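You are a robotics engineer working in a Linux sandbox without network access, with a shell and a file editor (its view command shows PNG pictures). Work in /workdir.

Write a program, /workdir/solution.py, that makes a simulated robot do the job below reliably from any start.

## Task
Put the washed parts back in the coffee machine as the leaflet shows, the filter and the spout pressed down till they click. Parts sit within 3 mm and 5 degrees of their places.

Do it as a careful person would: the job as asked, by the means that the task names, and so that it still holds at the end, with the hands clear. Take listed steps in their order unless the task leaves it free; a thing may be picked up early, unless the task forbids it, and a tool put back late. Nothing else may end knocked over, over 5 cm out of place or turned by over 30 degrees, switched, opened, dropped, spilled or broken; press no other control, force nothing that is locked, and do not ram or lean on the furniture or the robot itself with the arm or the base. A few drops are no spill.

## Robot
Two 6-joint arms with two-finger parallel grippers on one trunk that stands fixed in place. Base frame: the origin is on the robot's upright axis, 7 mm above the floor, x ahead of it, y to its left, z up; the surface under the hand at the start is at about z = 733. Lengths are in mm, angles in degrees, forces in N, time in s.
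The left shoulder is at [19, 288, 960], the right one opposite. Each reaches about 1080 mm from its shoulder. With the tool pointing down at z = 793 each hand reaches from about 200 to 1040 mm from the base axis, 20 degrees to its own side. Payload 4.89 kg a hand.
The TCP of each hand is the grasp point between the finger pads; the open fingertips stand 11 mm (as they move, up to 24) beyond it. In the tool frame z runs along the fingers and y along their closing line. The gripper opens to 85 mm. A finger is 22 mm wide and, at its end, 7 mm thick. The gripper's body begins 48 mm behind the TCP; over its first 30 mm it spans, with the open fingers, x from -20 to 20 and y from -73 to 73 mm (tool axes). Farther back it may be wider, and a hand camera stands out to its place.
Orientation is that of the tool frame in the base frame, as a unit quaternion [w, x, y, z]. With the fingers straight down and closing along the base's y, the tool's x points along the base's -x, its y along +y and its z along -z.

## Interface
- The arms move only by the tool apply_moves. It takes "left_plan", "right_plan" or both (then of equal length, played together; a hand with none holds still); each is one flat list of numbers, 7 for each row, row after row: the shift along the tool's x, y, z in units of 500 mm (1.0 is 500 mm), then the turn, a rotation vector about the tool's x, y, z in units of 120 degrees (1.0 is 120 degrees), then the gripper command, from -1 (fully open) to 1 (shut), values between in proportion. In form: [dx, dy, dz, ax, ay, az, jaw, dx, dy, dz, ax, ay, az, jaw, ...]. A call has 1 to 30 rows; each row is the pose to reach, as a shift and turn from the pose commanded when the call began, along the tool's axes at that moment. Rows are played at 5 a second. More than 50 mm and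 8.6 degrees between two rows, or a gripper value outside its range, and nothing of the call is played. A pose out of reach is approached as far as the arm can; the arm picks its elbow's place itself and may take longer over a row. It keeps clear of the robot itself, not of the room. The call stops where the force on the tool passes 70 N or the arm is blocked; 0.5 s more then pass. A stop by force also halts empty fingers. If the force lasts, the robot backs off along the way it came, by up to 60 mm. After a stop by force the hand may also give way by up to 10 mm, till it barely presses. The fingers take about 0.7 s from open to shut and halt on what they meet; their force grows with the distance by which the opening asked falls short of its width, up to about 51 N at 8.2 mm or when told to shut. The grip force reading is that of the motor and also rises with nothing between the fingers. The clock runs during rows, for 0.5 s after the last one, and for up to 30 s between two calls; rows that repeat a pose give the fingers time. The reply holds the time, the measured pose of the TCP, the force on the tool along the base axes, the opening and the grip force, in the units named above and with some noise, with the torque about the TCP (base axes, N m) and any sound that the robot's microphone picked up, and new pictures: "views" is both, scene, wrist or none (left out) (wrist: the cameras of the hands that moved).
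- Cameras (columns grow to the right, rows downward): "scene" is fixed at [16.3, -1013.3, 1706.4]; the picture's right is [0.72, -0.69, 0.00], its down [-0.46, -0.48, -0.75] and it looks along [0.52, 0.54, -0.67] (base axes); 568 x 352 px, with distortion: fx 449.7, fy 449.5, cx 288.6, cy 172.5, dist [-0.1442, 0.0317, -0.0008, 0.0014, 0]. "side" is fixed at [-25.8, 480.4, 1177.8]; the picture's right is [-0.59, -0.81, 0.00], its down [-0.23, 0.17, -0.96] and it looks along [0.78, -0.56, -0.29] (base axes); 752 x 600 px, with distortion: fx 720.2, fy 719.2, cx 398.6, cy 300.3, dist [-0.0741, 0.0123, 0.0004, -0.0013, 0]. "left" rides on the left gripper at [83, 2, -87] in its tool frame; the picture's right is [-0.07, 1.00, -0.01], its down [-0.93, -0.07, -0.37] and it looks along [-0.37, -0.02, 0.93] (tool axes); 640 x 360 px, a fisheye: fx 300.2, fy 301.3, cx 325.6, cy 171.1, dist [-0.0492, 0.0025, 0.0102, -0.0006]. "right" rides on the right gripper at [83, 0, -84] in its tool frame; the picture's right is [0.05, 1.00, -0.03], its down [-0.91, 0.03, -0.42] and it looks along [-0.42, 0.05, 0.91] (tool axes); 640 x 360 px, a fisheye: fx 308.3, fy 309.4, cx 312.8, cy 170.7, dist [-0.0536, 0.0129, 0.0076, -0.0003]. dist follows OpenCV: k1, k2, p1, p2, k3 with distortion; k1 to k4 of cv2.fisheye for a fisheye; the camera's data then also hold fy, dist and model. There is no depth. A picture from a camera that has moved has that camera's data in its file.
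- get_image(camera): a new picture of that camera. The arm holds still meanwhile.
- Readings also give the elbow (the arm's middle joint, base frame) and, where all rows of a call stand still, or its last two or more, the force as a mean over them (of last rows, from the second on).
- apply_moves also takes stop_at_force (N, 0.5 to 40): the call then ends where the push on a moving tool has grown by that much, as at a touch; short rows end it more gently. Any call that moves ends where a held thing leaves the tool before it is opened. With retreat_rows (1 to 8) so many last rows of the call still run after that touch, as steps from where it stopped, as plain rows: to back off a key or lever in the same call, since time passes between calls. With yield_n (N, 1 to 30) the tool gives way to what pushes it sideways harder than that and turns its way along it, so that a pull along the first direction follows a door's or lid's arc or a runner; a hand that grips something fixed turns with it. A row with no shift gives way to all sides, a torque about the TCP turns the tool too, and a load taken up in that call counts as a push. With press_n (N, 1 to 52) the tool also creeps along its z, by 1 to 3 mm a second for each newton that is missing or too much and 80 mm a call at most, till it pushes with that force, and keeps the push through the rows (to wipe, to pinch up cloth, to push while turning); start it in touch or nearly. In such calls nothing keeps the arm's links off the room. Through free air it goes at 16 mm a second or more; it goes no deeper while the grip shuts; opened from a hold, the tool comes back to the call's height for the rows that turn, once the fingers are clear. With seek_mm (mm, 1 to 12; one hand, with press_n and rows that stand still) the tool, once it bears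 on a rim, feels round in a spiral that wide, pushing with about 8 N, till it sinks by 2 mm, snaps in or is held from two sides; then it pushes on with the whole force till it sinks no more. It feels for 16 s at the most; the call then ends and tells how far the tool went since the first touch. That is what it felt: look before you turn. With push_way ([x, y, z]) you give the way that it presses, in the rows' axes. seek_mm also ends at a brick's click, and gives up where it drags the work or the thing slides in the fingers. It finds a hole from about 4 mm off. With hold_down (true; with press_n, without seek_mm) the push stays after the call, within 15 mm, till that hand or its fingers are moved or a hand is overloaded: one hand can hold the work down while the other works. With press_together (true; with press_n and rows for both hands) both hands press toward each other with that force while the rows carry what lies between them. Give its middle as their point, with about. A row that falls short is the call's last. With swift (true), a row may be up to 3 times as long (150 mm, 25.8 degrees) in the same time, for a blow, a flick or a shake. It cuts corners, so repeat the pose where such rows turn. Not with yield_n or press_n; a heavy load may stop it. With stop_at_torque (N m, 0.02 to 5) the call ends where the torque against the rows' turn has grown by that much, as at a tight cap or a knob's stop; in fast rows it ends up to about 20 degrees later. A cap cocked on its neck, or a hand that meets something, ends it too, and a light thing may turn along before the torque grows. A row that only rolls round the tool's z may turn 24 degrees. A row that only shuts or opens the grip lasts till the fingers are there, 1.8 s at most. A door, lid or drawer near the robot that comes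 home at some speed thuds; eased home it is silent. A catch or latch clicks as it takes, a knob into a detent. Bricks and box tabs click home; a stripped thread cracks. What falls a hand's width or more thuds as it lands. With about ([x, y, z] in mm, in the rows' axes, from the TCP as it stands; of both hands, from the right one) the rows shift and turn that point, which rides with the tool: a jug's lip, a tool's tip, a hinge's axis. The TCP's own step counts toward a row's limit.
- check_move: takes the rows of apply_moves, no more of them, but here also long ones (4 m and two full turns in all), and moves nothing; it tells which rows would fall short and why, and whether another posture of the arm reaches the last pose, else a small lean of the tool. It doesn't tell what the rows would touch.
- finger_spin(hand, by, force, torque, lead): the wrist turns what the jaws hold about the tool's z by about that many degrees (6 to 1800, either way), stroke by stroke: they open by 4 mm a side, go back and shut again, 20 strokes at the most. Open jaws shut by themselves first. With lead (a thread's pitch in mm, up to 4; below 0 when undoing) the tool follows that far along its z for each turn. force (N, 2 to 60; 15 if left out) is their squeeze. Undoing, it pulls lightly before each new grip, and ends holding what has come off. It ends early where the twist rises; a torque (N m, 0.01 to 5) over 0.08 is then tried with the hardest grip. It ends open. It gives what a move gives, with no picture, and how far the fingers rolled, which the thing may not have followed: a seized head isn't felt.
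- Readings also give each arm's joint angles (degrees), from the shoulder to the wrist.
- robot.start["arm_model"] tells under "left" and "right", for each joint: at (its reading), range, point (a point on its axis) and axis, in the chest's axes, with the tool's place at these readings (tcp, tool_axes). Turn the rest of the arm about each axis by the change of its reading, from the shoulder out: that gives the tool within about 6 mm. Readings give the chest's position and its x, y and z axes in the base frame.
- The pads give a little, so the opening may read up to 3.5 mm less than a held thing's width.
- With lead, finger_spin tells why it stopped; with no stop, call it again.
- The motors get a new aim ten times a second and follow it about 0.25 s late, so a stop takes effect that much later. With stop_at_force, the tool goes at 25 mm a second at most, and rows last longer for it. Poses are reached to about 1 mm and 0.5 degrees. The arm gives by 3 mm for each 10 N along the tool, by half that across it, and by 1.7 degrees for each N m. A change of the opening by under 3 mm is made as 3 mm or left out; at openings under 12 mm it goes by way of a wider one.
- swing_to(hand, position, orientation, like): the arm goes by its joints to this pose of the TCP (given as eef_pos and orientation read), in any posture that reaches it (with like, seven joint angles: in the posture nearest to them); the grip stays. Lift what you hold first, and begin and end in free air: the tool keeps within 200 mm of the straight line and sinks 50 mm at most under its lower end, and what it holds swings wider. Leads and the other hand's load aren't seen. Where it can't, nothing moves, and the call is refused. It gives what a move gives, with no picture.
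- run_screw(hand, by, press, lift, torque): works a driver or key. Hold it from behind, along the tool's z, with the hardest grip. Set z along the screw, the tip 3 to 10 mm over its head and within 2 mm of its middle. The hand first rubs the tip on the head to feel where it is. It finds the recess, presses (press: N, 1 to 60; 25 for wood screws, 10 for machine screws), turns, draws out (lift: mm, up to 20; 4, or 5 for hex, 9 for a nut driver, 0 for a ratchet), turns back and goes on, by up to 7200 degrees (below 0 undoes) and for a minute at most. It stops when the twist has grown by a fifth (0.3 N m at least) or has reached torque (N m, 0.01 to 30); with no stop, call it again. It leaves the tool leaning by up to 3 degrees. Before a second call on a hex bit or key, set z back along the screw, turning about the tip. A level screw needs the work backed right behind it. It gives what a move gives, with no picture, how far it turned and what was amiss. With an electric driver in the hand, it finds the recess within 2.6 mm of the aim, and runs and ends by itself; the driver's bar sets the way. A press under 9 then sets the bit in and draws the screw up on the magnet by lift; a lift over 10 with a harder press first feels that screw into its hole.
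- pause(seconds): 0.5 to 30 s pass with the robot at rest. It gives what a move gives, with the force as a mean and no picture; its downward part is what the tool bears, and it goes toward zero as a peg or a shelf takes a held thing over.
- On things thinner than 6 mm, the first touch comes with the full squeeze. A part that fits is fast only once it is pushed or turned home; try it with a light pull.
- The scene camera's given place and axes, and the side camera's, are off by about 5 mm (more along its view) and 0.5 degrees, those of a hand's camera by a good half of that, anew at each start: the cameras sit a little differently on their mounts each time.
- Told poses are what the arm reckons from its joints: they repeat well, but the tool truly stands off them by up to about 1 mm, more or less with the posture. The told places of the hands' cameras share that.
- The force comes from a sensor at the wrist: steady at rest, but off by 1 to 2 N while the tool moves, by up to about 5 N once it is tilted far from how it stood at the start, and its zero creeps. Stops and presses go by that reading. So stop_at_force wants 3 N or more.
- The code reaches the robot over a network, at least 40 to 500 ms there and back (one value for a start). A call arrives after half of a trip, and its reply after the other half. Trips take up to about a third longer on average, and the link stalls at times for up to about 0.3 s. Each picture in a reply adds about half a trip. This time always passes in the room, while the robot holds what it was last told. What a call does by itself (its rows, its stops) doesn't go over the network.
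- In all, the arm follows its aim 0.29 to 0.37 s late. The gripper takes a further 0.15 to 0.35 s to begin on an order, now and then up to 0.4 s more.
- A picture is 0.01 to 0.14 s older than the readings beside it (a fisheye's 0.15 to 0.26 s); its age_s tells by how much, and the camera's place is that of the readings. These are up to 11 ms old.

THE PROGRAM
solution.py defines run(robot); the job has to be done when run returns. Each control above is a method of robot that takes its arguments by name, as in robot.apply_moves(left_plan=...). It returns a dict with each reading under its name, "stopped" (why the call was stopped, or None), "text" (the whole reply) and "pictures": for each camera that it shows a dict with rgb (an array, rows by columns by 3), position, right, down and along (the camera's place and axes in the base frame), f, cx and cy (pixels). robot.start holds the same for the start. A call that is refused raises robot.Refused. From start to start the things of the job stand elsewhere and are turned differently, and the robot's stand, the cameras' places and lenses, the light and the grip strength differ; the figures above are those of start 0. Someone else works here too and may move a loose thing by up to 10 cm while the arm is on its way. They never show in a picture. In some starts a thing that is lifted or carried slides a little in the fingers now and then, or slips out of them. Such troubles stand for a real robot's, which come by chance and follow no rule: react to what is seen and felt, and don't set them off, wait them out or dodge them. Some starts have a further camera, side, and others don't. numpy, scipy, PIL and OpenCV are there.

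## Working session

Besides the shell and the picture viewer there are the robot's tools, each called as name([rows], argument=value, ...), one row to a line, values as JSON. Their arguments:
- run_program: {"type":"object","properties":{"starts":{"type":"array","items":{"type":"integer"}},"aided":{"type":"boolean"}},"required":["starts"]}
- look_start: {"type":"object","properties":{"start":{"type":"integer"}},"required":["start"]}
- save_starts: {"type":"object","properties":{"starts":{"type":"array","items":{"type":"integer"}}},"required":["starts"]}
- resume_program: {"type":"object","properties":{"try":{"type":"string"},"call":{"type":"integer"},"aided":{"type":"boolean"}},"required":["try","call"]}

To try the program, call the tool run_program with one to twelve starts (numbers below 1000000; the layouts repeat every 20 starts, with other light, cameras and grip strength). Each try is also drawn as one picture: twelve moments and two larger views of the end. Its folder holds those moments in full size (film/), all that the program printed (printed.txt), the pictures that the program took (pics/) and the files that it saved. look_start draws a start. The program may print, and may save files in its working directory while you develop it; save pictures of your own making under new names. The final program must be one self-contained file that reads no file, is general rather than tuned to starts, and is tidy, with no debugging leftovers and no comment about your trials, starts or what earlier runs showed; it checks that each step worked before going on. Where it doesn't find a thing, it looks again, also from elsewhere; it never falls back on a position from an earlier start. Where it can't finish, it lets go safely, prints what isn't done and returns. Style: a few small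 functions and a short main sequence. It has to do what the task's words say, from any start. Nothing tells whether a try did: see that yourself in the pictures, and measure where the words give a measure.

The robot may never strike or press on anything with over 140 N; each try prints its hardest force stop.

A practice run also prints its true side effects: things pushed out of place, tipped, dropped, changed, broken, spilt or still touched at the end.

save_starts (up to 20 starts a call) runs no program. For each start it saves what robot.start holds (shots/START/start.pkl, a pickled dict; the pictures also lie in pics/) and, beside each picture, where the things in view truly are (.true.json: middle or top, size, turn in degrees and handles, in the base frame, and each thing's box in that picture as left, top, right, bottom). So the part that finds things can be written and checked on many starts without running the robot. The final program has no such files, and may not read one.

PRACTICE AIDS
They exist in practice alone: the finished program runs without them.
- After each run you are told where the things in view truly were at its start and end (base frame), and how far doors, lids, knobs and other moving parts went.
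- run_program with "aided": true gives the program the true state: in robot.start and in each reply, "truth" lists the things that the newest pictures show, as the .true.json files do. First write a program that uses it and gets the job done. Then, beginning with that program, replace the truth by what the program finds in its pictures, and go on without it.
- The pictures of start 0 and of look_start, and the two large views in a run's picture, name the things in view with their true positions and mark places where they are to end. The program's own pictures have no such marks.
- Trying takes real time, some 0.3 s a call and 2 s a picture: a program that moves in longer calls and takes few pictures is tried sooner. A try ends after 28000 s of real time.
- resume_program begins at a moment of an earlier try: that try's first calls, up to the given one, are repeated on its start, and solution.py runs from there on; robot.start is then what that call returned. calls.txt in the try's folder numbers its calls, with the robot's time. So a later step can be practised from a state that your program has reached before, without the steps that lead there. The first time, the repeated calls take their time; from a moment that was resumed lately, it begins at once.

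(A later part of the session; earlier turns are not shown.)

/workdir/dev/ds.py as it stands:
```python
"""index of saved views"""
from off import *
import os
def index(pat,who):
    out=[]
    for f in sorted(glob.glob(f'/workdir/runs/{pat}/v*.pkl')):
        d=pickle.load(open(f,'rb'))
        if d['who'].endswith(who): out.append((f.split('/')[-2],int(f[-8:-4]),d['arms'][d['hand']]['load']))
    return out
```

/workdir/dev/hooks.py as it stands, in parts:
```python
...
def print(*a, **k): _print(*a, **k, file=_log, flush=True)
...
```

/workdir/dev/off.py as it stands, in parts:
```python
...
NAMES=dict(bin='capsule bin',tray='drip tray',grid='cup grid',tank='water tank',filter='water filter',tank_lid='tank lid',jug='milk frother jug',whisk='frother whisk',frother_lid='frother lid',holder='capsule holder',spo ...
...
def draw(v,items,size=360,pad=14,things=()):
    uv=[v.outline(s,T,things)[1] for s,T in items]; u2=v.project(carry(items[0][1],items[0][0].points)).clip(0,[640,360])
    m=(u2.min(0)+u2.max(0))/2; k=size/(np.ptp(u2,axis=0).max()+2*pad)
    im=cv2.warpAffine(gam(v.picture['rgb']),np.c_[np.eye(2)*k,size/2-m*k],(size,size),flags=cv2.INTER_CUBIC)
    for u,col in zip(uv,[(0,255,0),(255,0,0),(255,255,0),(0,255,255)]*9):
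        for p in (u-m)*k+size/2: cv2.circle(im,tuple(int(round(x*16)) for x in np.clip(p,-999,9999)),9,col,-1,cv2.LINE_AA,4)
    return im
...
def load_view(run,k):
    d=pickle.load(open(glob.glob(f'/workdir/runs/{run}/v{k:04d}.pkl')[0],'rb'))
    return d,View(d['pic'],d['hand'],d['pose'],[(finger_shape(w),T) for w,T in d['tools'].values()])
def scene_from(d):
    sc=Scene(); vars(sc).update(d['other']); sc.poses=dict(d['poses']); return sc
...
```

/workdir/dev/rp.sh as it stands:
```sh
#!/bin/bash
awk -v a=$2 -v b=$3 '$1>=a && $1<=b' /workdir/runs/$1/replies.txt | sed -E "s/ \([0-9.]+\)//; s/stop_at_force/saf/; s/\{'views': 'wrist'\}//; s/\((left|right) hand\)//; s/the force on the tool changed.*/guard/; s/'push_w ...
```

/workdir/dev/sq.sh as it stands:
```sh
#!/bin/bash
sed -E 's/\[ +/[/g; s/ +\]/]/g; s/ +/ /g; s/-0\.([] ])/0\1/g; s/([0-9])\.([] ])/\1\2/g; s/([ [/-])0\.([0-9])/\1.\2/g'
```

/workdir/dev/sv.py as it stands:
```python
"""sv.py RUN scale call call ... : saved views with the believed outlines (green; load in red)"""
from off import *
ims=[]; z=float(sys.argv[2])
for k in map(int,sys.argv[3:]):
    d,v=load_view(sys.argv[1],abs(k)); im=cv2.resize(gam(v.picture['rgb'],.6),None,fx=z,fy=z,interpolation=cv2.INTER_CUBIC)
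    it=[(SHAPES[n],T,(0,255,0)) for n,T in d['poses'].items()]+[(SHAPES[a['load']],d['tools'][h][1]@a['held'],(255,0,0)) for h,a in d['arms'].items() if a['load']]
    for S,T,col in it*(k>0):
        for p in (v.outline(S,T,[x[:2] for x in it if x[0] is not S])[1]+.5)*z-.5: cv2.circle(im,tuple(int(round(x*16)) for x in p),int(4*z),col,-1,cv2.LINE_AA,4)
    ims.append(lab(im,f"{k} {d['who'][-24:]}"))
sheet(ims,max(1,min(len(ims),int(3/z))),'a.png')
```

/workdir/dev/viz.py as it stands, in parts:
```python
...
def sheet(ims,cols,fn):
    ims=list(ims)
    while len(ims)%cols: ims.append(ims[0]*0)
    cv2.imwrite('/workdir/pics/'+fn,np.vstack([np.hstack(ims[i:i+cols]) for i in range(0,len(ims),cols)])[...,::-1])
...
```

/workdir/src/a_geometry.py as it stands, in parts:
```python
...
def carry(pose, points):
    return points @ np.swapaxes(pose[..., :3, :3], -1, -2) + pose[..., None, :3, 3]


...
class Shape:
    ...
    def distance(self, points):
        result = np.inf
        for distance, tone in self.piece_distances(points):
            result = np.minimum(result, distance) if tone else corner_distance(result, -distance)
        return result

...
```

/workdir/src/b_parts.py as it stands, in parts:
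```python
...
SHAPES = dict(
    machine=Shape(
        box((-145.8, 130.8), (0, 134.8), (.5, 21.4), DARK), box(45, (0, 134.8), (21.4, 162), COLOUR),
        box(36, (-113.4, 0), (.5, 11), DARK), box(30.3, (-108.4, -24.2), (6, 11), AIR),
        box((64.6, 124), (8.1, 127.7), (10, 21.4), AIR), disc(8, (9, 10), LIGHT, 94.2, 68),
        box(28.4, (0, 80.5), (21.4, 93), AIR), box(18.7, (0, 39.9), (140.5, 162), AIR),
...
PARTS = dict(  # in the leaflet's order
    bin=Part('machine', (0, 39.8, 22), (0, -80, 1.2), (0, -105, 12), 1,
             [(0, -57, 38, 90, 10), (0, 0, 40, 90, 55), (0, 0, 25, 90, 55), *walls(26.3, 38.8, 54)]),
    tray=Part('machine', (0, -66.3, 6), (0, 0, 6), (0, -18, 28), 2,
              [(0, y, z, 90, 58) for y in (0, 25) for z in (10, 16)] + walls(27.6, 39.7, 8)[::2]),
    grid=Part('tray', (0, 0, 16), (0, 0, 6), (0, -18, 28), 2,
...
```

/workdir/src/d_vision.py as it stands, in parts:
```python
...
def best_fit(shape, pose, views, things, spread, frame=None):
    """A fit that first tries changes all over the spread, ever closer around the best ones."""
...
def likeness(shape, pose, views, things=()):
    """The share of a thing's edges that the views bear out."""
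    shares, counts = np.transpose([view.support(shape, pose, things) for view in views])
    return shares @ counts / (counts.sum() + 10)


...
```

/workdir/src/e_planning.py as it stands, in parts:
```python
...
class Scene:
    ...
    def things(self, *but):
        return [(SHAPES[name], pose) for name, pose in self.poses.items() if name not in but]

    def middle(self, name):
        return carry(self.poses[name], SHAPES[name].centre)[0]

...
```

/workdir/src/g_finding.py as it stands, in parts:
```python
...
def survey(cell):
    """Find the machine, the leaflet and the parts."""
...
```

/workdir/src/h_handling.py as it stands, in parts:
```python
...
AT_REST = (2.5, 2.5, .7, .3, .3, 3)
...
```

run_program(starts=[1,5,7,8,9,11,14], aided=true)

```text
start 1: the program ran to its end; ended at 846 s after 266 calls; force stops 0; side effects: none; picture: runs/019_start1/film.png
truly, at the start (base frame, mm): capsule bin middle [1039.0, 143.0, 776.0], turned 162.0 degrees; drip tray middle [894.0, -509.0, 753.0], turned -162.0 degrees; cup grid middle [654.0, -225.0, 750.0], turned -5.0 degrees; water tank middle [740.0, -496.0, 805.0], turned -72.0 degrees; tank lid middle [873.0, 323.0, 750.0], turned 47.0 degrees; milk frother jug middle [692.0, 12.0, 782.0], turned -155.0 degrees; frother whisk middle [677.0, -76.0, 775.0], turned -169.0 degrees; frother lid middle [627.0, -439.0, 757.0], turned -50.0 degrees; capsule holder middle [758.0, 74.0, 768.0], turned 106.0 degrees; water filter middle [800.0, -330.0, 759.0], turned -49.0 degrees; coffee spout middle [910.0, 108.0, 763.0], turned 178.0 degrees; orange tin lid middle [821.0, 480.0, 749.0], turned -57.0 degrees; blue tin lid middle [765.0, 548.0, 749.0], turned -107.0 degrees; short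 divider middle [937.0, 458.0, 766.0], turned -83.0 degrees; yellow tin lid middle [790.0, 642.0, 749.0], turned -44.0 degrees
truly, at the end (base frame, mm): capsule bin middle [702.0, -347.0, 776.0], turned 120.0 degrees; drip tray middle [894.0, -509.0, 753.0], turned -162.0 degrees; cup grid middle [654.0, -225.0, 750.0], turned -5.0 degrees; water tank middle [740.0, -496.0, 805.0], turned -72.0 degrees; tank lid middle [873.0, 323.0, 750.0], turned 47.0 degrees; milk frother jug middle [692.0, 12.0, 782.0], turned -155.0 degrees; frother whisk middle [677.0, -76.0, 775.0], turned -169.0 degrees; frother lid middle [627.0, -439.0, 757.0], turned -50.0 degrees; capsule holder middle [758.0, 74.0, 768.0], turned 106.0 degrees; water filter middle [800.0, -330.0, 759.0], turned -49.0 degrees; coffee spout middle [910.0, 108.0, 763.0], turned 178.0 degrees; spring plug middle [342.0, -770.0, 768.0], turned 173.0 degrees; plug rest middle [343.0, -770.0, 750.0], turned -7.0 degrees; blind roller middle [93.0, -720.0, 770.0], turned 173.0 degrees

start 5: the program ran to its end; ended at 1549 s after 467 calls; force stops 0; side effects: none; picture: runs/019_start5/film.png
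truly, at the start (base frame, mm): capsule bin middle [960.0, 328.0, 778.0], turned 20.0 degrees; drip tray middle [725.0, -258.0, 755.0], turned 147.0 degrees; cup grid middle [848.0, 365.0, 751.0], turned -134.0 degrees; water tank middle [888.0, -491.0, 806.0], turned 27.0 degrees; tank lid middle [738.0, -401.0, 751.0], turned 32.0 degrees; milk frother jug middle [702.0, 107.0, 784.0], turned 8.0 degrees; frother whisk middle [870.0, 210.0, 777.0], turned -159.0 degrees; frother lid middle [893.0, -343.0, 759.0], turned -115.0 degrees; capsule holder middle [730.0, 350.0, 770.0], turned -166.0 degrees; water filter middle [970.0, -254.0, 761.0], turned -76.0 degrees; coffee spout middle [712.0, 213.0, 765.0], turned 55.0 degrees; orange tin lid middle [798.0, 487.0, 751.0], turned -84.0 degrees; coffee machine middle [851.0, -30.0, 825.0], turned -145.0 degrees; blue tin lid middle [724.0, 579.0, 751.0], turned -90.0 degrees
truly, at the end (base frame, mm): capsule bin middle [855.0, -49.0, 800.0], turned -145.0 degrees; drip tray middle [800.0, 29.0, 761.0], turned 35.0 degrees; cup grid middle [800.0, 29.0, 773.0], turned -145.0 degrees; water tank middle [800.0, -134.0, 816.0], turned 35.0 degrees; tank lid middle [800.0, -134.0, 880.0], turned -145.0 degrees; milk frother jug middle [976.0, -12.0, 806.0], turned -141.0 degrees; frother whisk middle [963.0, -23.0, 803.0], turned 99.0 degrees; frother lid middle [963.0, -22.0, 855.0], turned -138.0 degrees; capsule holder middle [887.0, -95.0, 902.0], turned -145.0 degrees; water filter middle [800.0, -134.0, 812.0], turned -5.0 degrees; coffee spout middle [832.0, -15.0, 885.0], turned -145.0 degrees; spring plug middle [425.0, -724.0, 769.0], turned 178.0 degrees; blind roller middle [172.0, -697.0, 771.0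], turned 178.0 degrees; plug rest middle [426.0, -724.0, 752.0], turned -2.0 degrees; roller rest middle [172.0, -697.0, 749.0], turned 178.0 degrees

start 7: the program ran to its end; ended at 1229 s after 378 calls; force stops 0; side effects: none; picture: runs/019_start7/film.png
truly, at the start (base frame, mm): capsule bin middle [660.0, 30.0, 767.0], turned -2.0 degrees; drip tray middle [674.0, -114.0, 744.0], turned 10.0 degrees; cup grid middle [878.0, -513.0, 741.0], turned -36.0 degrees; water tank middle [926.0, 205.0, 796.0], turned 148.0 degrees; tank lid middle [740.0, -536.0, 741.0], turned 120.0 degrees; milk frother jug middle [826.0, -347.0, 773.0], turned 37.0 degrees; frother whisk middle [841.0, 303.0, 766.0], turned -105.0 degrees; frother lid middle [803.0, 183.0, 748.0], turned -59.0 degrees; capsule holder middle [728.0, 202.0, 759.0], turned -7.0 degrees; water filter middle [707.0, -277.0, 750.0], turned 35.0 degrees; coffee spout middle [727.0, 301.0, 754.0], turned -75.0 degrees
truly, at the end (base frame, mm): capsule bin middle [868.0, -70.0, 789.0], turned -68.0 degrees; drip tray middle [781.0, -105.0, 750.0], turned 113.0 degrees; cup grid middle [781.0, -105.0, 763.0], turned -66.0 degrees; water tank middle [941.0, -142.0, 806.0], turned 112.0 degrees; tank lid middle [740.0, -536.0, 741.0], turned 120.0 degrees; milk frother jug middle [826.0, -347.0, 773.0], turned 37.0 degrees; frother whisk middle [841.0, 303.0, 766.0], turned -105.0 degrees; frother lid middle [803.0, 183.0, 748.0], turned -59.0 degrees; capsule holder middle [728.0, 202.0, 759.0], turned -7.0 degrees; water filter middle [707.0, -278.0, 750.0], turned -55.0 degrees; coffee spout middle [727.0, 301.0, 754.0], turned -75.0 degrees; spring plug middle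 [388.0, -762.0, 759.0], turned 177.0 degrees; plug rest middle [389.0, -762.0, 741.0], turned -3.0 degrees; blind roller middle [136.0, -727.0, 761.0], turned 177.0 degrees

start 8: the program ran to its end; ended at 1162 s after 342 calls; force stops 0; side effects: none; picture: runs/019_start8/film.png
truly, at the start (base frame, mm): capsule bin middle [649.0, 63.0, 784.0], turned 7.0 degrees; drip tray middle [690.0, -473.0, 761.0], turned 138.0 degrees; cup grid middle [823.0, -479.0, 757.0], turned 72.0 degrees; water tank middle [823.0, -366.0, 812.0], turned 104.0 degrees; tank lid middle [860.0, -594.0, 757.0], turned -52.0 degrees; milk frother jug middle [896.0, 79.0, 790.0], turned 92.0 degrees; frother whisk middle [762.0, 166.0, 783.0], turned 121.0 degrees; frother lid middle [764.0, 85.0, 765.0], turned 47.0 degrees; capsule holder middle [1024.0, -65.0, 776.0], turned -123.0 degrees; water filter middle [656.0, -355.0, 767.0], turned -35.0 degrees; coffee spout middle [931.0, 182.0, 771.0], turned 102.0 degrees
truly, at the end (base frame, mm): capsule bin middle [836.0, -166.0, 806.0], turned -64.0 degrees; drip tray middle [751.0, -208.0, 767.0], turned 116.0 degrees; cup grid middle [751.0, -208.0, 779.0], turned 116.0 degrees; water tank middle [913.0, -233.0, 822.0], turned 116.0 degrees; tank lid middle [913.0, -233.0, 886.0], turned -64.0 degrees; milk frother jug middle [820.0, -42.0, 812.0], turned -64.0 degrees; frother whisk middle [827.0, -57.0, 809.0], turned 115.0 degrees; frother lid middle [828.0, -56.0, 862.0], turned -80.0 degrees; capsule holder middle [887.0, -141.0, 908.0], turned -64.0 degrees; water filter middle [913.0, -233.0, 818.0], turned 108.0 degrees; coffee spout middle [800.0, -184.0, 891.0], turned -63.0 degrees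; spring plug middle [319.0, -827.0, 775.0], turned 174.0 degrees; plug rest middle [319.0, -827.0, 758.0], turned -6.0 degrees

start 9: the program ran to its end; ended at 1134 s after 345 calls; force stops 0; side effects: none; picture: runs/019_start9/film.png
truly, at the start (base frame, mm): capsule bin middle [1012.0, 245.0, 775.0], turned 168.0 degrees; drip tray middle [700.0, -509.0, 752.0], turned -76.0 degrees; cup grid middle [689.0, -364.0, 749.0], turned 84.0 degrees; water tank middle [865.0, -348.0, 804.0], turned -105.0 degrees; tank lid middle [867.0, -526.0, 749.0], turned -70.0 degrees; milk frother jug middle [694.0, 91.0, 781.0], turned -160.0 degrees; frother whisk middle [629.0, -80.0, 774.0], turned 174.0 degrees; frother lid middle [857.0, 225.0, 756.0], turned 1.0 degrees; capsule holder middle [769.0, 232.0, 767.0], turned 75.0 degrees; water filter middle [864.0, -435.0, 758.0], turned -9.0 degrees; coffee spout middle [684.0, -8.0, 762.0], turned -125.0 degrees; coffee machine middle [829.0, -124.0, 822.0], turned -92.0 degrees
truly, at the end (base frame, mm): capsule bin middle [846.0, -133.0, 797.0], turned -92.0 degrees; drip tray middle [752.0, -128.0, 758.0], turned -92.0 degrees; cup grid middle [752.0, -128.0, 771.0], turned 88.0 degrees; water tank middle [881.0, -228.0, 814.0], turned -92.0 degrees; tank lid middle [882.0, -228.0, 878.0], turned -92.0 degrees; milk frother jug middle [891.0, -15.0, 803.0], turned -92.0 degrees; frother whisk middle [890.0, -32.0, 800.0], turned -14.0 degrees; frother lid middle [890.0, -32.0, 853.0], turned -7.0 degrees; capsule holder middle [902.0, -134.0, 899.0], turned -92.0 degrees; water filter middle [881.0, -228.0, 809.0], turned -8.0 degrees; coffee spout middle [806.0, -130.0, 882.0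], turned -92.0 degrees; spring plug middle [374.0, -792.0, 767.0], turned -126.0 degrees; plug rest middle [374.0, -791.0, 749.0], turned 54.0 degrees

start 11: the program ran to its end; ended at 1644 s after 522 calls; force stops 0; side effects: none; picture: runs/019_start11/film.png
truly, at the start (base frame, mm): capsule bin middle [644.0, 171.0, 781.0], turned 67.0 degrees; drip tray middle [693.0, -396.0, 758.0], turned 169.0 degrees; cup grid middle [802.0, -436.0, 755.0], turned -130.0 degrees; water tank middle [875.0, 314.0, 810.0], turned -79.0 degrees; tank lid middle [709.0, -279.0, 755.0], turned -91.0 degrees; milk frother jug middle [889.0, -251.0, 787.0], turned -80.0 degrees; frother whisk middle [815.0, 219.0, 780.0], turned -152.0 degrees; frother lid middle [684.0, 282.0, 762.0], turned -61.0 degrees; capsule holder middle [1055.0, 102.0, 773.0], turned -4.0 degrees; water filter middle [603.0, -120.0, 764.0], turned -150.0 degrees; coffee spout middle [626.0, 5.0, 768.0], turned 167.0 degrees; orange tin lid middle [680.0, 482.0, 754.0], turned -63.0 degrees
truly, at the end (base frame, mm): capsule bin middle [838.0, -14.0, 803.0], turned -34.0 degrees; drip tray middle [784.0, -93.0, 764.0], turned -34.0 degrees; cup grid middle [784.0, -93.0, 777.0], turned -33.0 degrees; water tank middle [937.0, -34.0, 820.0], turned -33.0 degrees; tank lid middle [937.0, -34.0, 884.0], turned 146.0 degrees; milk frother jug middle [761.0, 85.0, 809.0], turned -34.0 degrees; frother whisk middle [775.0, 76.0, 806.0], turned -168.0 degrees; frother lid middle [775.0, 76.0, 859.0], turned 148.0 degrees; capsule holder middle [869.0, 33.0, 905.0], turned -34.0 degrees; water filter middle [937.0, -34.0, 815.0], turned 3.0 degrees; coffee spout middle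 [815.0, -48.0, 888.0], turned -34.0 degrees; spring plug middle [434.0, -770.0, 773.0], turned -177.0 degrees; blind roller middle [179.0, -762.0, 775.0], turned -177.0 degrees; plug rest middle [434.0, -770.0, 755.0], turned 3.0 degrees; roller rest middle [179.0, -762.0, 753.0], turned -177.0 degrees

start 14: the program ran to its end; ended at 1221 s after 357 calls; force stops 0; side effects: none; picture: runs/019_start14/film.png
truly, at the start (base frame, mm): capsule bin middle [903.0, 331.0, 766.0], turned -129.0 degrees; drip tray middle [783.0, 235.0, 743.0], turned 96.0 degrees; cup grid middle [788.0, -535.0, 740.0], turned 166.0 degrees; water tank middle [958.0, -339.0, 795.0], turned 155.0 degrees; tank lid middle [711.0, -305.0, 740.0], turned -41.0 degrees; milk frother jug middle [1066.0, 117.0, 772.0], turned 42.0 degrees; frother whisk middle [696.0, -29.0, 765.0], turned -156.0 degrees; frother lid middle [684.0, -166.0, 747.0], turned 179.0 degrees; capsule holder middle [727.0, 38.0, 758.0], turned -3.0 degrees; water filter middle [814.0, -345.0, 749.0], turned -154.0 degrees; coffee spout middle [812.0, 137.0, 753.0], turned 166.0 degrees
truly, at the end (base frame, mm): capsule bin middle [889.0, -99.0, 788.0], turned -138.0 degrees; drip tray middle [826.0, -30.0, 749.0], turned 43.0 degrees; cup grid middle [826.0, -30.0, 762.0], turned 42.0 degrees; water tank middle [847.0, -192.0, 805.0], turned -137.0 degrees; tank lid middle [847.0, -192.0, 869.0], turned 43.0 degrees; milk frother jug middle [1005.0, -48.0, 794.0], turned -137.0 degrees; frother whisk middle [993.0, -59.0, 791.0], turned 109.0 degrees; frother lid middle [993.0, -59.0, 843.0], turned -29.0 degrees; capsule holder middle [928.0, -141.0, 890.0], turned -138.0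 degrees; water filter middle [847.0, -192.0, 800.0], turned 14.0 degrees; coffee spout middle [863.0, -70.0, 873.0], turned -138.0 degrees; spring plug middle [402.0, -769.0, 758.0], turned 176.0 degrees; blind roller middle [151.0, -729.0, 760.0], turned 176.0 degrees; plug rest middle [402.0, -769.0, 740.0], turned -4.0 degrees
```

```bash
cd /workdir && cat > dev/ev.sh <<'E'
#!/bin/bash
# only the eventful lines of logs
for d in /workdir/runs/$1; do echo "== ${d##*/}"; awk '/^#/{h=$0; p=0; next} /^ sits|heard: snap|^survey.*set\(\)|^  ends/{next} /^ #.* in  \[/{next} /^ #.* in SEEK/{s++; next} {if(!p&&h)print h; p=1; if($0!=l)print; l=$0} END{print "seeks",s+0}' $d/log.txt | sed -E 's/stopped in row [0-9]+ \((left|right) hand\): the held thing left.*/DROP]/; s/ real .*//' | /workdir/dev/sq.sh | cut -c1-${2:-150} | head -${3:-40}; done
E
chmod +x dev/ev.sh; dev/ev.sh '019_start*' 150 22
```

```text
== 019_start1
#51 t178 bin right w10 tilt 10>10 [875 -125 764]
the bin is not where it was
 search #60 bin [702.8 -347.5 776.3] up [0 0 1] ERR [-.8 -.5 .3] tilt 0/0
#70 t233 bin right w10 tilt 10>10 [875 -125 764]
the bin is not where it was
 search #77 bin [702.9 -347.4 776.3] up [0 0 1] ERR [-.8 -.6 .3] tilt 0/0
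#87 t285 bin right w10 tilt 10>10 [875 -125 764]
the bin is not where it was
 search #94 bin [702.9 -347.2 776.3] up [0 0 1] ERR [-.7 -.7 .3] tilt 0/0
#104 t338 bin right w10 tilt 10>10 [875 -125 764]
the bin is not where it was
 search #111 bin [702.8 -347.2 776.3] up [0 0 1] ERR [-.6 -.6 .3] tilt 0/0
#121 t390 bin right w10 tilt 10>10 [875 -125 764]
the bin is not where it was
 search #128 bin [703.1 -347.2 776.3] up [0 0 1] ERR [-.7 -.8 .3] tilt 0/0
#138 t442 bin right w10 tilt 10>10 [875 -125 764]
the bin is not where it was
 search #145 bin [702.7 -347.2 776.3] up [0 0 1] ERR [-.5 -.5 .3] tilt 0/0
#155 t495 bin right w10 tilt 10>10 [875 -125 764]
the bin is not where it was
 search #162 bin [702.8 -347.3 776.3] up [0 0 1] ERR [-.6 -.6 .3] tilt 0/0
#172 t549 bin right w10 tilt 10>10 [875 -125 764]
== 019_start11
#37 t100 bin right w10 tilt 10>10 [844 -5 769]
 #48 slid -4.3 M [-.2 .5] ERR [-.8 .1 -1.9] tilt 0/3 FAIL [.5 -76.1 5.3]
 #53 slid -3.1 M [0 .2] ERR [-.6 -.2 -.3] tilt 0/3 FAIL [.2 -36.3 5.7]
 #59 slid -3.1 M [-.1 -.1] ERR [-.7 .4 -.5] tilt 1/3 FAIL [1.2 -78.9 1.9]
the bin does not go in
#91 t274 tray right w58 tilt 0>0 [785 -93 753]
the tray is not where it was
 search #93 tray [654.1 -439.6 758.1] up [0 0 1] ERR [.1 .4 .1] tilt 0/0
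#212 t671 tank_lid right w58 tilt 20>20 [938 -34 876]
 #223 slid -3.6 M [0 .2] ERR [-.6 -.4 -.2] tilt 0/0 FAIL SEEK [1.1 2.7 4.2]
#300 t953 holder left w6 tilt 40>40 [869 33 879]
 [#310 heard: thud]
 [#310 DROP]
the holder is not where it was
 search #310 holder [891.6 386.5 773.1] up [0 0 1] ERR [-13.4 -.7 12.1] tilt 0/145
#349 t1086 holder left w6 tilt 10>10 [869 33 879]
the holder is not where it was
 search #356 holder [892.8 386.4 773.1] up [0 0 1] ERR [-12.8 -1.4 12.1] tilt 0/145
#367 t1148 holder left w6 tilt 10>10 [869 33 879]
the holder is not where it was
 search #373 holder [891.3 385.9 773.1] up [0 0 1] ERR [2 -14.7 12.1] tilt 0/145
#384 t1200 holder left w6 tilt 10>10 [869 33 879]
== 019_start14
#37 t112 bin left w10 tilt 10>10 [899 -108 755]
 #49 slid -1.8 M [.4 -.1] ERR [.4 -.1 -1.5] tilt 0/0 FAIL [-.3 -40.2 2.1]
 #54 slid -1.9 M [.3 0] ERR [0 -.7 -1.5] tilt 0/0 FAIL [.4 -80.4 6.1]
 #59 slid -1.6 M [.2 .1] ERR [.6 -.1 -1.3] tilt 0/0 FAIL [-.6 -78 -.1]
the bin does not go in
#326 t1104 spout left w36 tilt 10>10 [863 -69 853]
calls 357 sim 1220.8
seeks 1
== 019_start5
#51 t170 bin left w10 tilt 10>10 [861 -58 765]
the bin is not where it was
 search #59 bin [882.4 110.4 776.9] up [0 0 1] ERR [1.2 -1.1 -1.1] tilt 0/0
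#211 t689 tank_lid right w58 tilt 0>0 [800 -135 872]
 #222 slid -4.2 M [.1 -.1] ERR [.6 .4 .2] tilt 1/0 FAIL SEEK [0 4.1 7.6]
 #228 slid -4.1 M [0 .1] ERR [0 .9 .9] tilt 0/1 FAIL SEEK [2.5 1 6.3]
 #234 slid -3.9 M [.1 .1] ERR [.3 1.4 .8] tilt 0/1 FAIL SEEK [-.7 -.6 5.3]
 [#241 heard: thud]
 [#241 DROP]
the tank_lid is not where it was
 search #241 tank_lid [733.6 -205 750.2] up [0 0 -1] ERR [.9 -.6 .8] tilt 180/180
#266 t897 tank_lid right w58 tilt 50>40 [800 -135 872]
the tank_lid is not where it was
 search #268 tank_lid [757.4 -233.3 750.2] up [0 0 -1] ERR [.4 -1.3 .8] tilt 180/0
#278 t931 tank_lid right w58 tilt 60>30 [786 -283 802]
the tank_lid is not where it was
 search #285 tank_lid [756.7 -232.9 750.2] up [0 0 1] ERR [-.7 -.6 -.8] tilt 0/0
#350 t1157 whisk left w12 tilt 40>40 [963 -24 769]
the whisk is not where it was
 search #354 whisk [862.1 195 775.9] up [0 0 1] ERR [-.9 0 -1.1] tilt 0/0
#436 t1448 spout left w36 tilt 10>10 [832 -16 863]
calls 467 sim 1548.6
== 019_start7
#125 t425 filter right w34 tilt 30>60 [760 -245 734]
row 1 steps farther than a row can; nothing moved
#144 t494 filter right w34 tilt 30>60 [760 -245 734]
#161 t552 filter right w34 tilt 30>60 [760 -245 734]
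#177 t605 filter right w34 tilt 30>60 [760 -245 734]
#195 t667 filter right w34 tilt 30>60 [760 -245 734]
#211 t720 filter right w34 tilt 30>60 [760 -245 734]
#227 t771 filter right w34 tilt 30>60 [760 -245 734]
#243 t823 filter right w34 tilt 30>60 [760 -245 734]
#261 t886 filter right w34 tilt 30>60 [760 -245 734]
#279 t948 filter right w34 tilt 30>60 [760 -245 734]
#295 t1001 filter right w34 tilt 30>60 [760 -245 734]
#311 t1052 filter right w34 tilt 30>60 [760 -245 734]
#327 t1104 filter right w34 tilt 30>60 [760 -245 734]
#345 t1167 filter right w34 tilt 30>60 [760 -245 734]
GIVEN UP the filter could not be put in
calls 364 sim 1228.7
seeks 1
== 019_start8
#311 t1052 spout right w36 tilt 0>0 [799 -184 870]
calls 342 sim 1161.7
seeks 1
== 019_start9
#316 t1041 spout right w36 tilt 0>0 [806 -130 860]
calls 345 sim 1134.0
seeks 1
```

```bash
cd /workdir/dev && ./rp.sh 019_start14 49 58 110 | cut -d' ' -f1,3-; ./rp.sh 019_start11 48 56 110| cut -d' ' -f1,3-; ./rp.sh 019_start5 223 241 260 | grep -v "picture\|withdraw"| cut -d' ' -f1,3-; ./rp.sh 019_start11 307 310 110| cut -d' ' -f1,3-; grep -A12 "^#384" ../runs/019_start11/log.txt | ./sq.sh | grep -v "not where"; export OMP_NUM_THREADS=1; python3 sv.py 019_start1 1.2 54 57
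```

```text
49 _v/view/picture  [788.8 14.4 831.3] F [0.2 0.4 -0.9] w 9.9 elbow 64.5
50 move/seat/slide saf: 5 [797.5 4.3 822.4] F [0.4 0.4 -0.7] w 9.9 elbow 60.9
51 ease_in/ease_in/slide saf: 4 [831.8 -34.3 821.9] F [-1.3 -0.2 -0.5] w 9.9 elbow 45.4 stopped in row 2
52 seat/withdraw/slide saf: 20 [792.2 9.8 822.0] F [0.5 -0.3 -0.5] w 9.9 elbow 62.9
53 seat/withdraw/slide saf: 8 [787.8 15.0 831.7] F [0.2 0.5 -0.9] w 9.9 elbow 64.6
54 _v/view/picture  [787.8 15.0 831.6] F [0.0 0.4 -0.8] w 9.9 elbow 64.6
55 move/seat/slide saf: 5 [796.5 3.2 825.5] F [0.3 0.1 0.1] w 9.9 elbow 61.2
56 ease_in/ease_in/slide saf: 4 [804.0 -4.5 825.3] F [-0.9 1.3 -1.1] w 9.9 elbow 58.4 stopped in row 8 :
57 seat/withdraw/slide saf: 20 [791.1 10.1 824.9] F [0.0 0.8 -0.6] w 9.9 elbow 63.5
58 seat/withdraw/slide saf: 8 [787.2 13.7 831.6] F [0.0 0.4 -0.9] w 9.9 elbow 64.8
48 _v/view/picture  [751.4 -142.6 844.1] F [0.2 0.2 -1.1] w 9.9 elbow 84.3
49 move/seat/slide saf: 5 [760.8 -129.5 837.8] F [-0.1 0.1 -1.1] w 9.9 elbow 81.5
50 ease_in/ease_in/slide saf: 4 [768.3 -117.0 837.7] F [0.2 0.4 -1.4] w 9.9 elbow 78.9 stopped in row 10
51 seat/withdraw/slide saf: 20 [755.6 -137.2 837.5] F [0.0 0.7 -1.7] w 9.9 elbow 82.8
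52 seat/withdraw/slide saf: 8 [752.4 -140.9 843.9] F [-0.3 0.2 -1.2] w 9.9 elbow 83.8
53 _v/view/picture  [752.4 -140.8 844.0] F [-0.1 0.0 -1.2] w 9.9 elbow 83.8
54 move/seat/slide saf: 5 [759.7 -130.2 840.2] F [-0.2 -0.7 -1.1] w 9.9 elbow 81.7
55 ease_in/ease_in/slide saf: 4 [790.2 -83.7 838.3] F [0.4 -0.8 -4.5] w 9.9 elbow 71.0
56 ease_in/ease_in/slide saf: 4 [790.6 -83.3 838.5] F [0.4 0.1 -2.5] w 9.9 elbow 70.7 stopped in row 2 :
223 move/seat/slide saf: 5 [800.2 -135.1 918.9] F [1.0 -0.4 -0.7] w 58.0 elbow 60.1
224 ease_in/ease_in/slide saf: 7 [799.9 -135.1 903.4] F [0.6 1.0 0.3] w 58.0 elbow 61.3 stopped in row 10 : guard
225 ease_in/ease_in/press press_n: 10  seek_mm: 4 [802.7 -138.9 904.8] F [-2.3 7.6 6.6] w 58.0 elbow 59.7 the right tool went since the first touch: [2.8 -4.0 1.4]
229 move/seat/slide saf: 5 [800.3 -134.9 921.9] F [0.3 -0.3 -0.3] w 58.0 elbow 59.6
230 ease_in/ease_in/slide saf: 7 [800.4 -135.1 903.1] F [0.5 -0.1 0.8] w 58.0 elbow 60.9 stopped in row 13 : guard
231 ease_in/ease_in/press press_n: 10  seek_mm: 4 [798.1 -137.4 903.5] F [2.6 3.7 7.5] w 58.0 elbow 62.6 the right tool went since the first touch: [-2.6 -2.4 0.6]
235 move/seat/slide saf: 5 [799.8 -134.8 915.0] F [1.2 -0.3 -0.5] w 58.0 elbow 59.6
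236 ease_in/ease_in/slide saf: 7 [800.7 -135.0 902.8] F [0.8 0.3 0.2] w 58.0 elbow 60.7 stopped in row 11 : guard
237 ease_in/ease_in/press press_n: 10  seek_mm: 4 [800.2 -134.3 902.5] F [-0.1 0.8 7.6] w 58.0 elbow 60.7 the right tool went since the first touch: [-0.3 0.6 -0.1]
240 set_down/bring/slide saf: 20 [789.5 -143.4 941.2] F [1.0 0.5 -1.3] w 58.0 elbow 60.8
241 bring/travel/follow  [785.3 -161.7 919.6] F [0.3 0.3 -0.4] w 42.0 elbow 65.2 heard: thud stopped in row 5 : the held thing left the tool
307 move/pick/grip  [1048.6 118.5 805.8] F [-1.3 0.7 0.9] w 6.1 elbow 26.1
308 seat/bring/slide saf: 20 [1048.9 118.6 821.2] F [-1.7 0.3 0.5] w 6.1 elbow 26.3
309 bring/travel/follow  [905.9 127.3 964.5] F [-1.8 1.1 -0.9] w 6.1 elbow 70.9
310 bring/travel/follow  [883.2 76.4 983.0] F [-1.9 2.0 -0.9] w 0.0 elbow 71.1 heard: thud stopped in ro
#384 t1200 holder left w6 tilt 10>10 [869 33 879]
 search #390 holder [892.5 386.2 773.1] up [0 0 1] ERR [1.5 -14.5 12.1] tilt 0/145
#401 t1248 holder left w6 tilt 10>10 [869 33 879]
 search #407 holder [893.8 387.3 773.1] up [0 0 1] ERR [-12.7 -1.7 12.1] tilt 0/145
#418 t1295 holder left w6 tilt 10>10 [869 33 879]
 search #424 holder [895.5 376.7 766.1] up [0 -1 0] ERR [16.3 -5.1 14.8] tilt 90/145
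#435 t1347 holder left w38 tilt 20>70 [717 208 747]
 search #438 holder [901.9 398.2 761.2] up [0 .6 -.8] ERR [-.5 .7 .3] tilt 146/145
#450 t1396 holder left w38 tilt 44>60 [802 283 766]Traceback (most recent call last):
  File "/workdir/dev/sv.py", line 5, in <module>
    d,v=load_view(sys.argv[1],abs(k)); im=cv2.resize(gam(v.picture['rgb'],.6),None,fx=z,fy=z,interpolation=cv2.INTER_CUBIC)
        ~~~~~~~~~^^^^^^^^^^^^^^^^^^^^
  File "/workdir/dev/off.py", line 27, in load_view
    d=pickle.load(open(glob.glob(f'/workdir/runs/{run}/v{k:04d}.pkl')[0],'rb'))
                       ~~~~~~~~~~~~~~~~~~~~~~~~~~~~~~~~~~~~~~~~~~~~~~^^^
IndexError: list index out of range
```

```bash
cd /workdir/dev && export OMP_NUM_THREADS=1; ./rp.sh 019_start1 54 60 130| cut -d' ' -f1,3-; ./rp.sh 019_start5 53 59 130| cut -d' ' -f1,3-; python3 sv.py 019_start1 1.1 55 58
```

```text
54 pick/travel/follow  [753.4 -319.7 860.5] F [0.0 0.1 0.4] w 25.9 elbow 75.3
55 _v/view/picture  [753.4 -319.7 860.5] F [0.3 0.5 0.1] w 25.9 elbow 75.3
56 move/pick/slide saf: 8 [748.4 -319.9 839.9] F [0.1 -0.1 -0.6] w 25.9 elbow 77.4
57 move/pick/slide saf: 6 [742.9 -323.1 806.5] F [0.2 0.0 -0.1] w 25.9 elbow 80.2
58 _v/view/picture  [742.9 -323.1 806.6] F [0.0 -0.1 0.0] w 25.9 elbow 80.2
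59 move/pick/grip  [742.9 -323.1 806.6] F [0.0 0.0 -0.2] w 31.8 elbow 80.2
60 move/pick/slide saf: 30 [751.1 -318.5 860.5] F [0.1 0.4 -0.8] w 31.8 elbow 75.8
53 pick/travel/follow  [849.5 168.2 860.6] F [0.0 0.3 -0.3] w 26.4 elbow 62.5
54 _v/view/picture  [849.5 168.1 860.6] F [0.1 0.3 -0.5] w 26.4 elbow 62.5
55 move/pick/slide saf: 8 [850.4 165.5 841.0] F [0.2 0.6 0.4] w 26.4 elbow 62.5
56 move/pick/slide saf: 6 [854.3 159.1 806.9] F [-0.3 0.9 0.4] w 26.4 elbow 62.2
57 _v/view/picture  [854.3 159.1 807.0] F [0.0 0.9 0.2] w 26.4 elbow 62.2
58 move/pick/grip  [854.3 159.1 807.0] F [0.1 1.1 0.2] w 32.5 elbow 62.2
59 move/pick/slide saf: 30 [850.2 167.5 861.5] F [0.4 -0.1 0.1] w 32.5 elbow 61.9
```

View /workdir/pics/a.png

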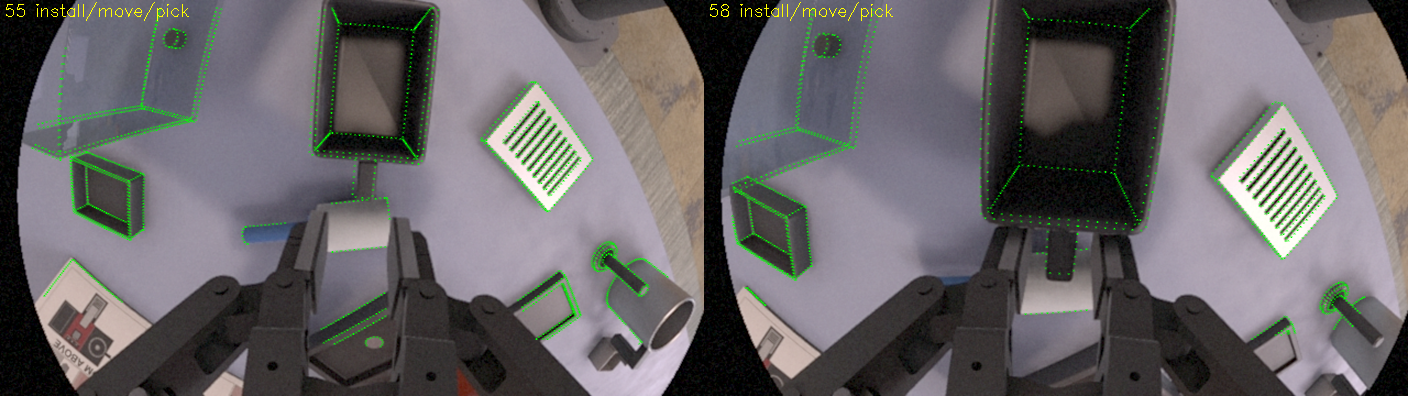

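```bash
cd /workdir/dev && export OMP_NUM_THREADS=1; cat > cl.py <<'E'
"""close views: pairs (back-off, grasp) from pick"""
from ds import *
def pairs(pat):
    for r in sorted(p.split('/')[-1] for p in glob.glob('/workdir/runs/'+pat)):
        I=[k for _,k,_ in index(r,('pick','confirm'))]
        for a,b in zip(I,I[1:]):
            if b-a>3: continue
            (d,u),(e,v)=load_view(r,a),load_view(r,b); sc=scene_from(e); w,T=e['tools'][e['hand']]
            n=min([n for n in PARTS if n in sc.poses],key=lambda n:SHAPES[n].distance(carry(inv(sc.poses[n]),carry(T,np.outer([10],Z)))).min())
            t=e['truth'].get(NAMES[n])
            if t and norm(sc.middle(n)-t['centre'])<4: yield r,b,n,sc,[u,v],t
if __name__=='__main__':
  R={}
  for r,k,n,sc,V,t in pairs('01[89]_*'):
    if r=='019_start1' and k>80 or r=='019_start7' and k>150: continue
    S=SHAPES[n]; th=sc.things(n); P=best_fit(S,sc.poses[n],V,th,AT_REST); Q=best_fit(S,P,V,th,(3,3,4,.3,.3,3))
    R.setdefault(n,[t['size']]).append([likeness(S,P,V[:1],th),likeness(S,P,V[1:],th),likeness(S,Q,V[1:],th),carry(Q,S.points)[:,2].min()-sc.counter])
  for n,(size,*A) in R.items(): print(n,size,len(A),np.mean(A,0),np.min(A,0)[:3],np.std(A,0)[3].round(1))
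E
python3 cl.py | ./sq.sh
```

```text
bin [55.0, 101.0, 68.0] 25 [.65 .56 .56 5.02] [.47 .23 .23] 9.8
tray [58.0, 82.0, 22.0] 11 [.74 .66 .65 .21] [.62 .58 .59] .6
grid [58.0, 82.0, 15.0] 10 [.82 .8 .79 -.68] [.72 .7 .68] .4
tank [58.0, 118.0, 125.0] 16 [.58 .58 .58 3.71] [.53 .5 .51] 5.1
filter [34.0, 34.0, 108.0] 20 [.73 .72 .72 .06] [.57 .49 .49] .4
tank_lid [58.0, 118.0, 15.0] 11 [.76 .71 .72 .5] [.52 .1 .11] 1.8
jug [103.0, 70.0, 80.0] 13 [.75 .69 .72 .07] [.6 .43 .59] .4
whisk [33.0, 33.0, 66.0] 9 [.5 .45 .46 -.14] [.45 .35 .35] .4
frother_lid [72.0, 72.0, 30.0] 9 [.81 .68 .68 -.11] [.61 .49 .49] .4
holder [38.0, 38.0, 52.0] 20 [.65 .63 .65 -.47] [.41 .29 .29] .5
spout [36.0, 101.0, 42.0] 13 [.76 .73 .72 -1.07] [.67 .56 .58] .7
```

```bash
cd /workdir/dev && export OMP_NUM_THREADS=1; python3 - <<'E' | ./sq.sh
from cl import *
ims=[]
for r,k,n,sc,V,t in pairs('019_*'):
    if r=='019_start1' and k>80 or r=='019_start7' and k>150: continue
    S=SHAPES[n]; th=sc.things(n); P=best_fit(S,sc.poses[n],V,th,AT_REST); l=likeness(S,P,V[1:],th)
    if l<.42: print(r,k,n,round(l,2),carry(P,S.centre)[0]-t['centre'],carry(P,S.points)[:,2].min()-sc.counter); ims.append(lab(draw(V[1],[(S,P)],400),f'{r[9:]} {k}'))
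sheet(ims[:8],4,'a.png')
E
```

```text
019_start1 58 bin .23 [-1.27 -1.02 .53] .18876136925405262
019_start1 75 bin .25 [-1.35 -1.16 .47] .12593946751439944
019_start5 283 tank_lid .1 [3.42 -2.48 -.8] .008831899453525693
019_start8 210 whisk .35 [-.08 .37 .08] -.058175292589680794
019_start9 58 bin .37 [-.93 -1.54 -.8] .09318606097178872
```

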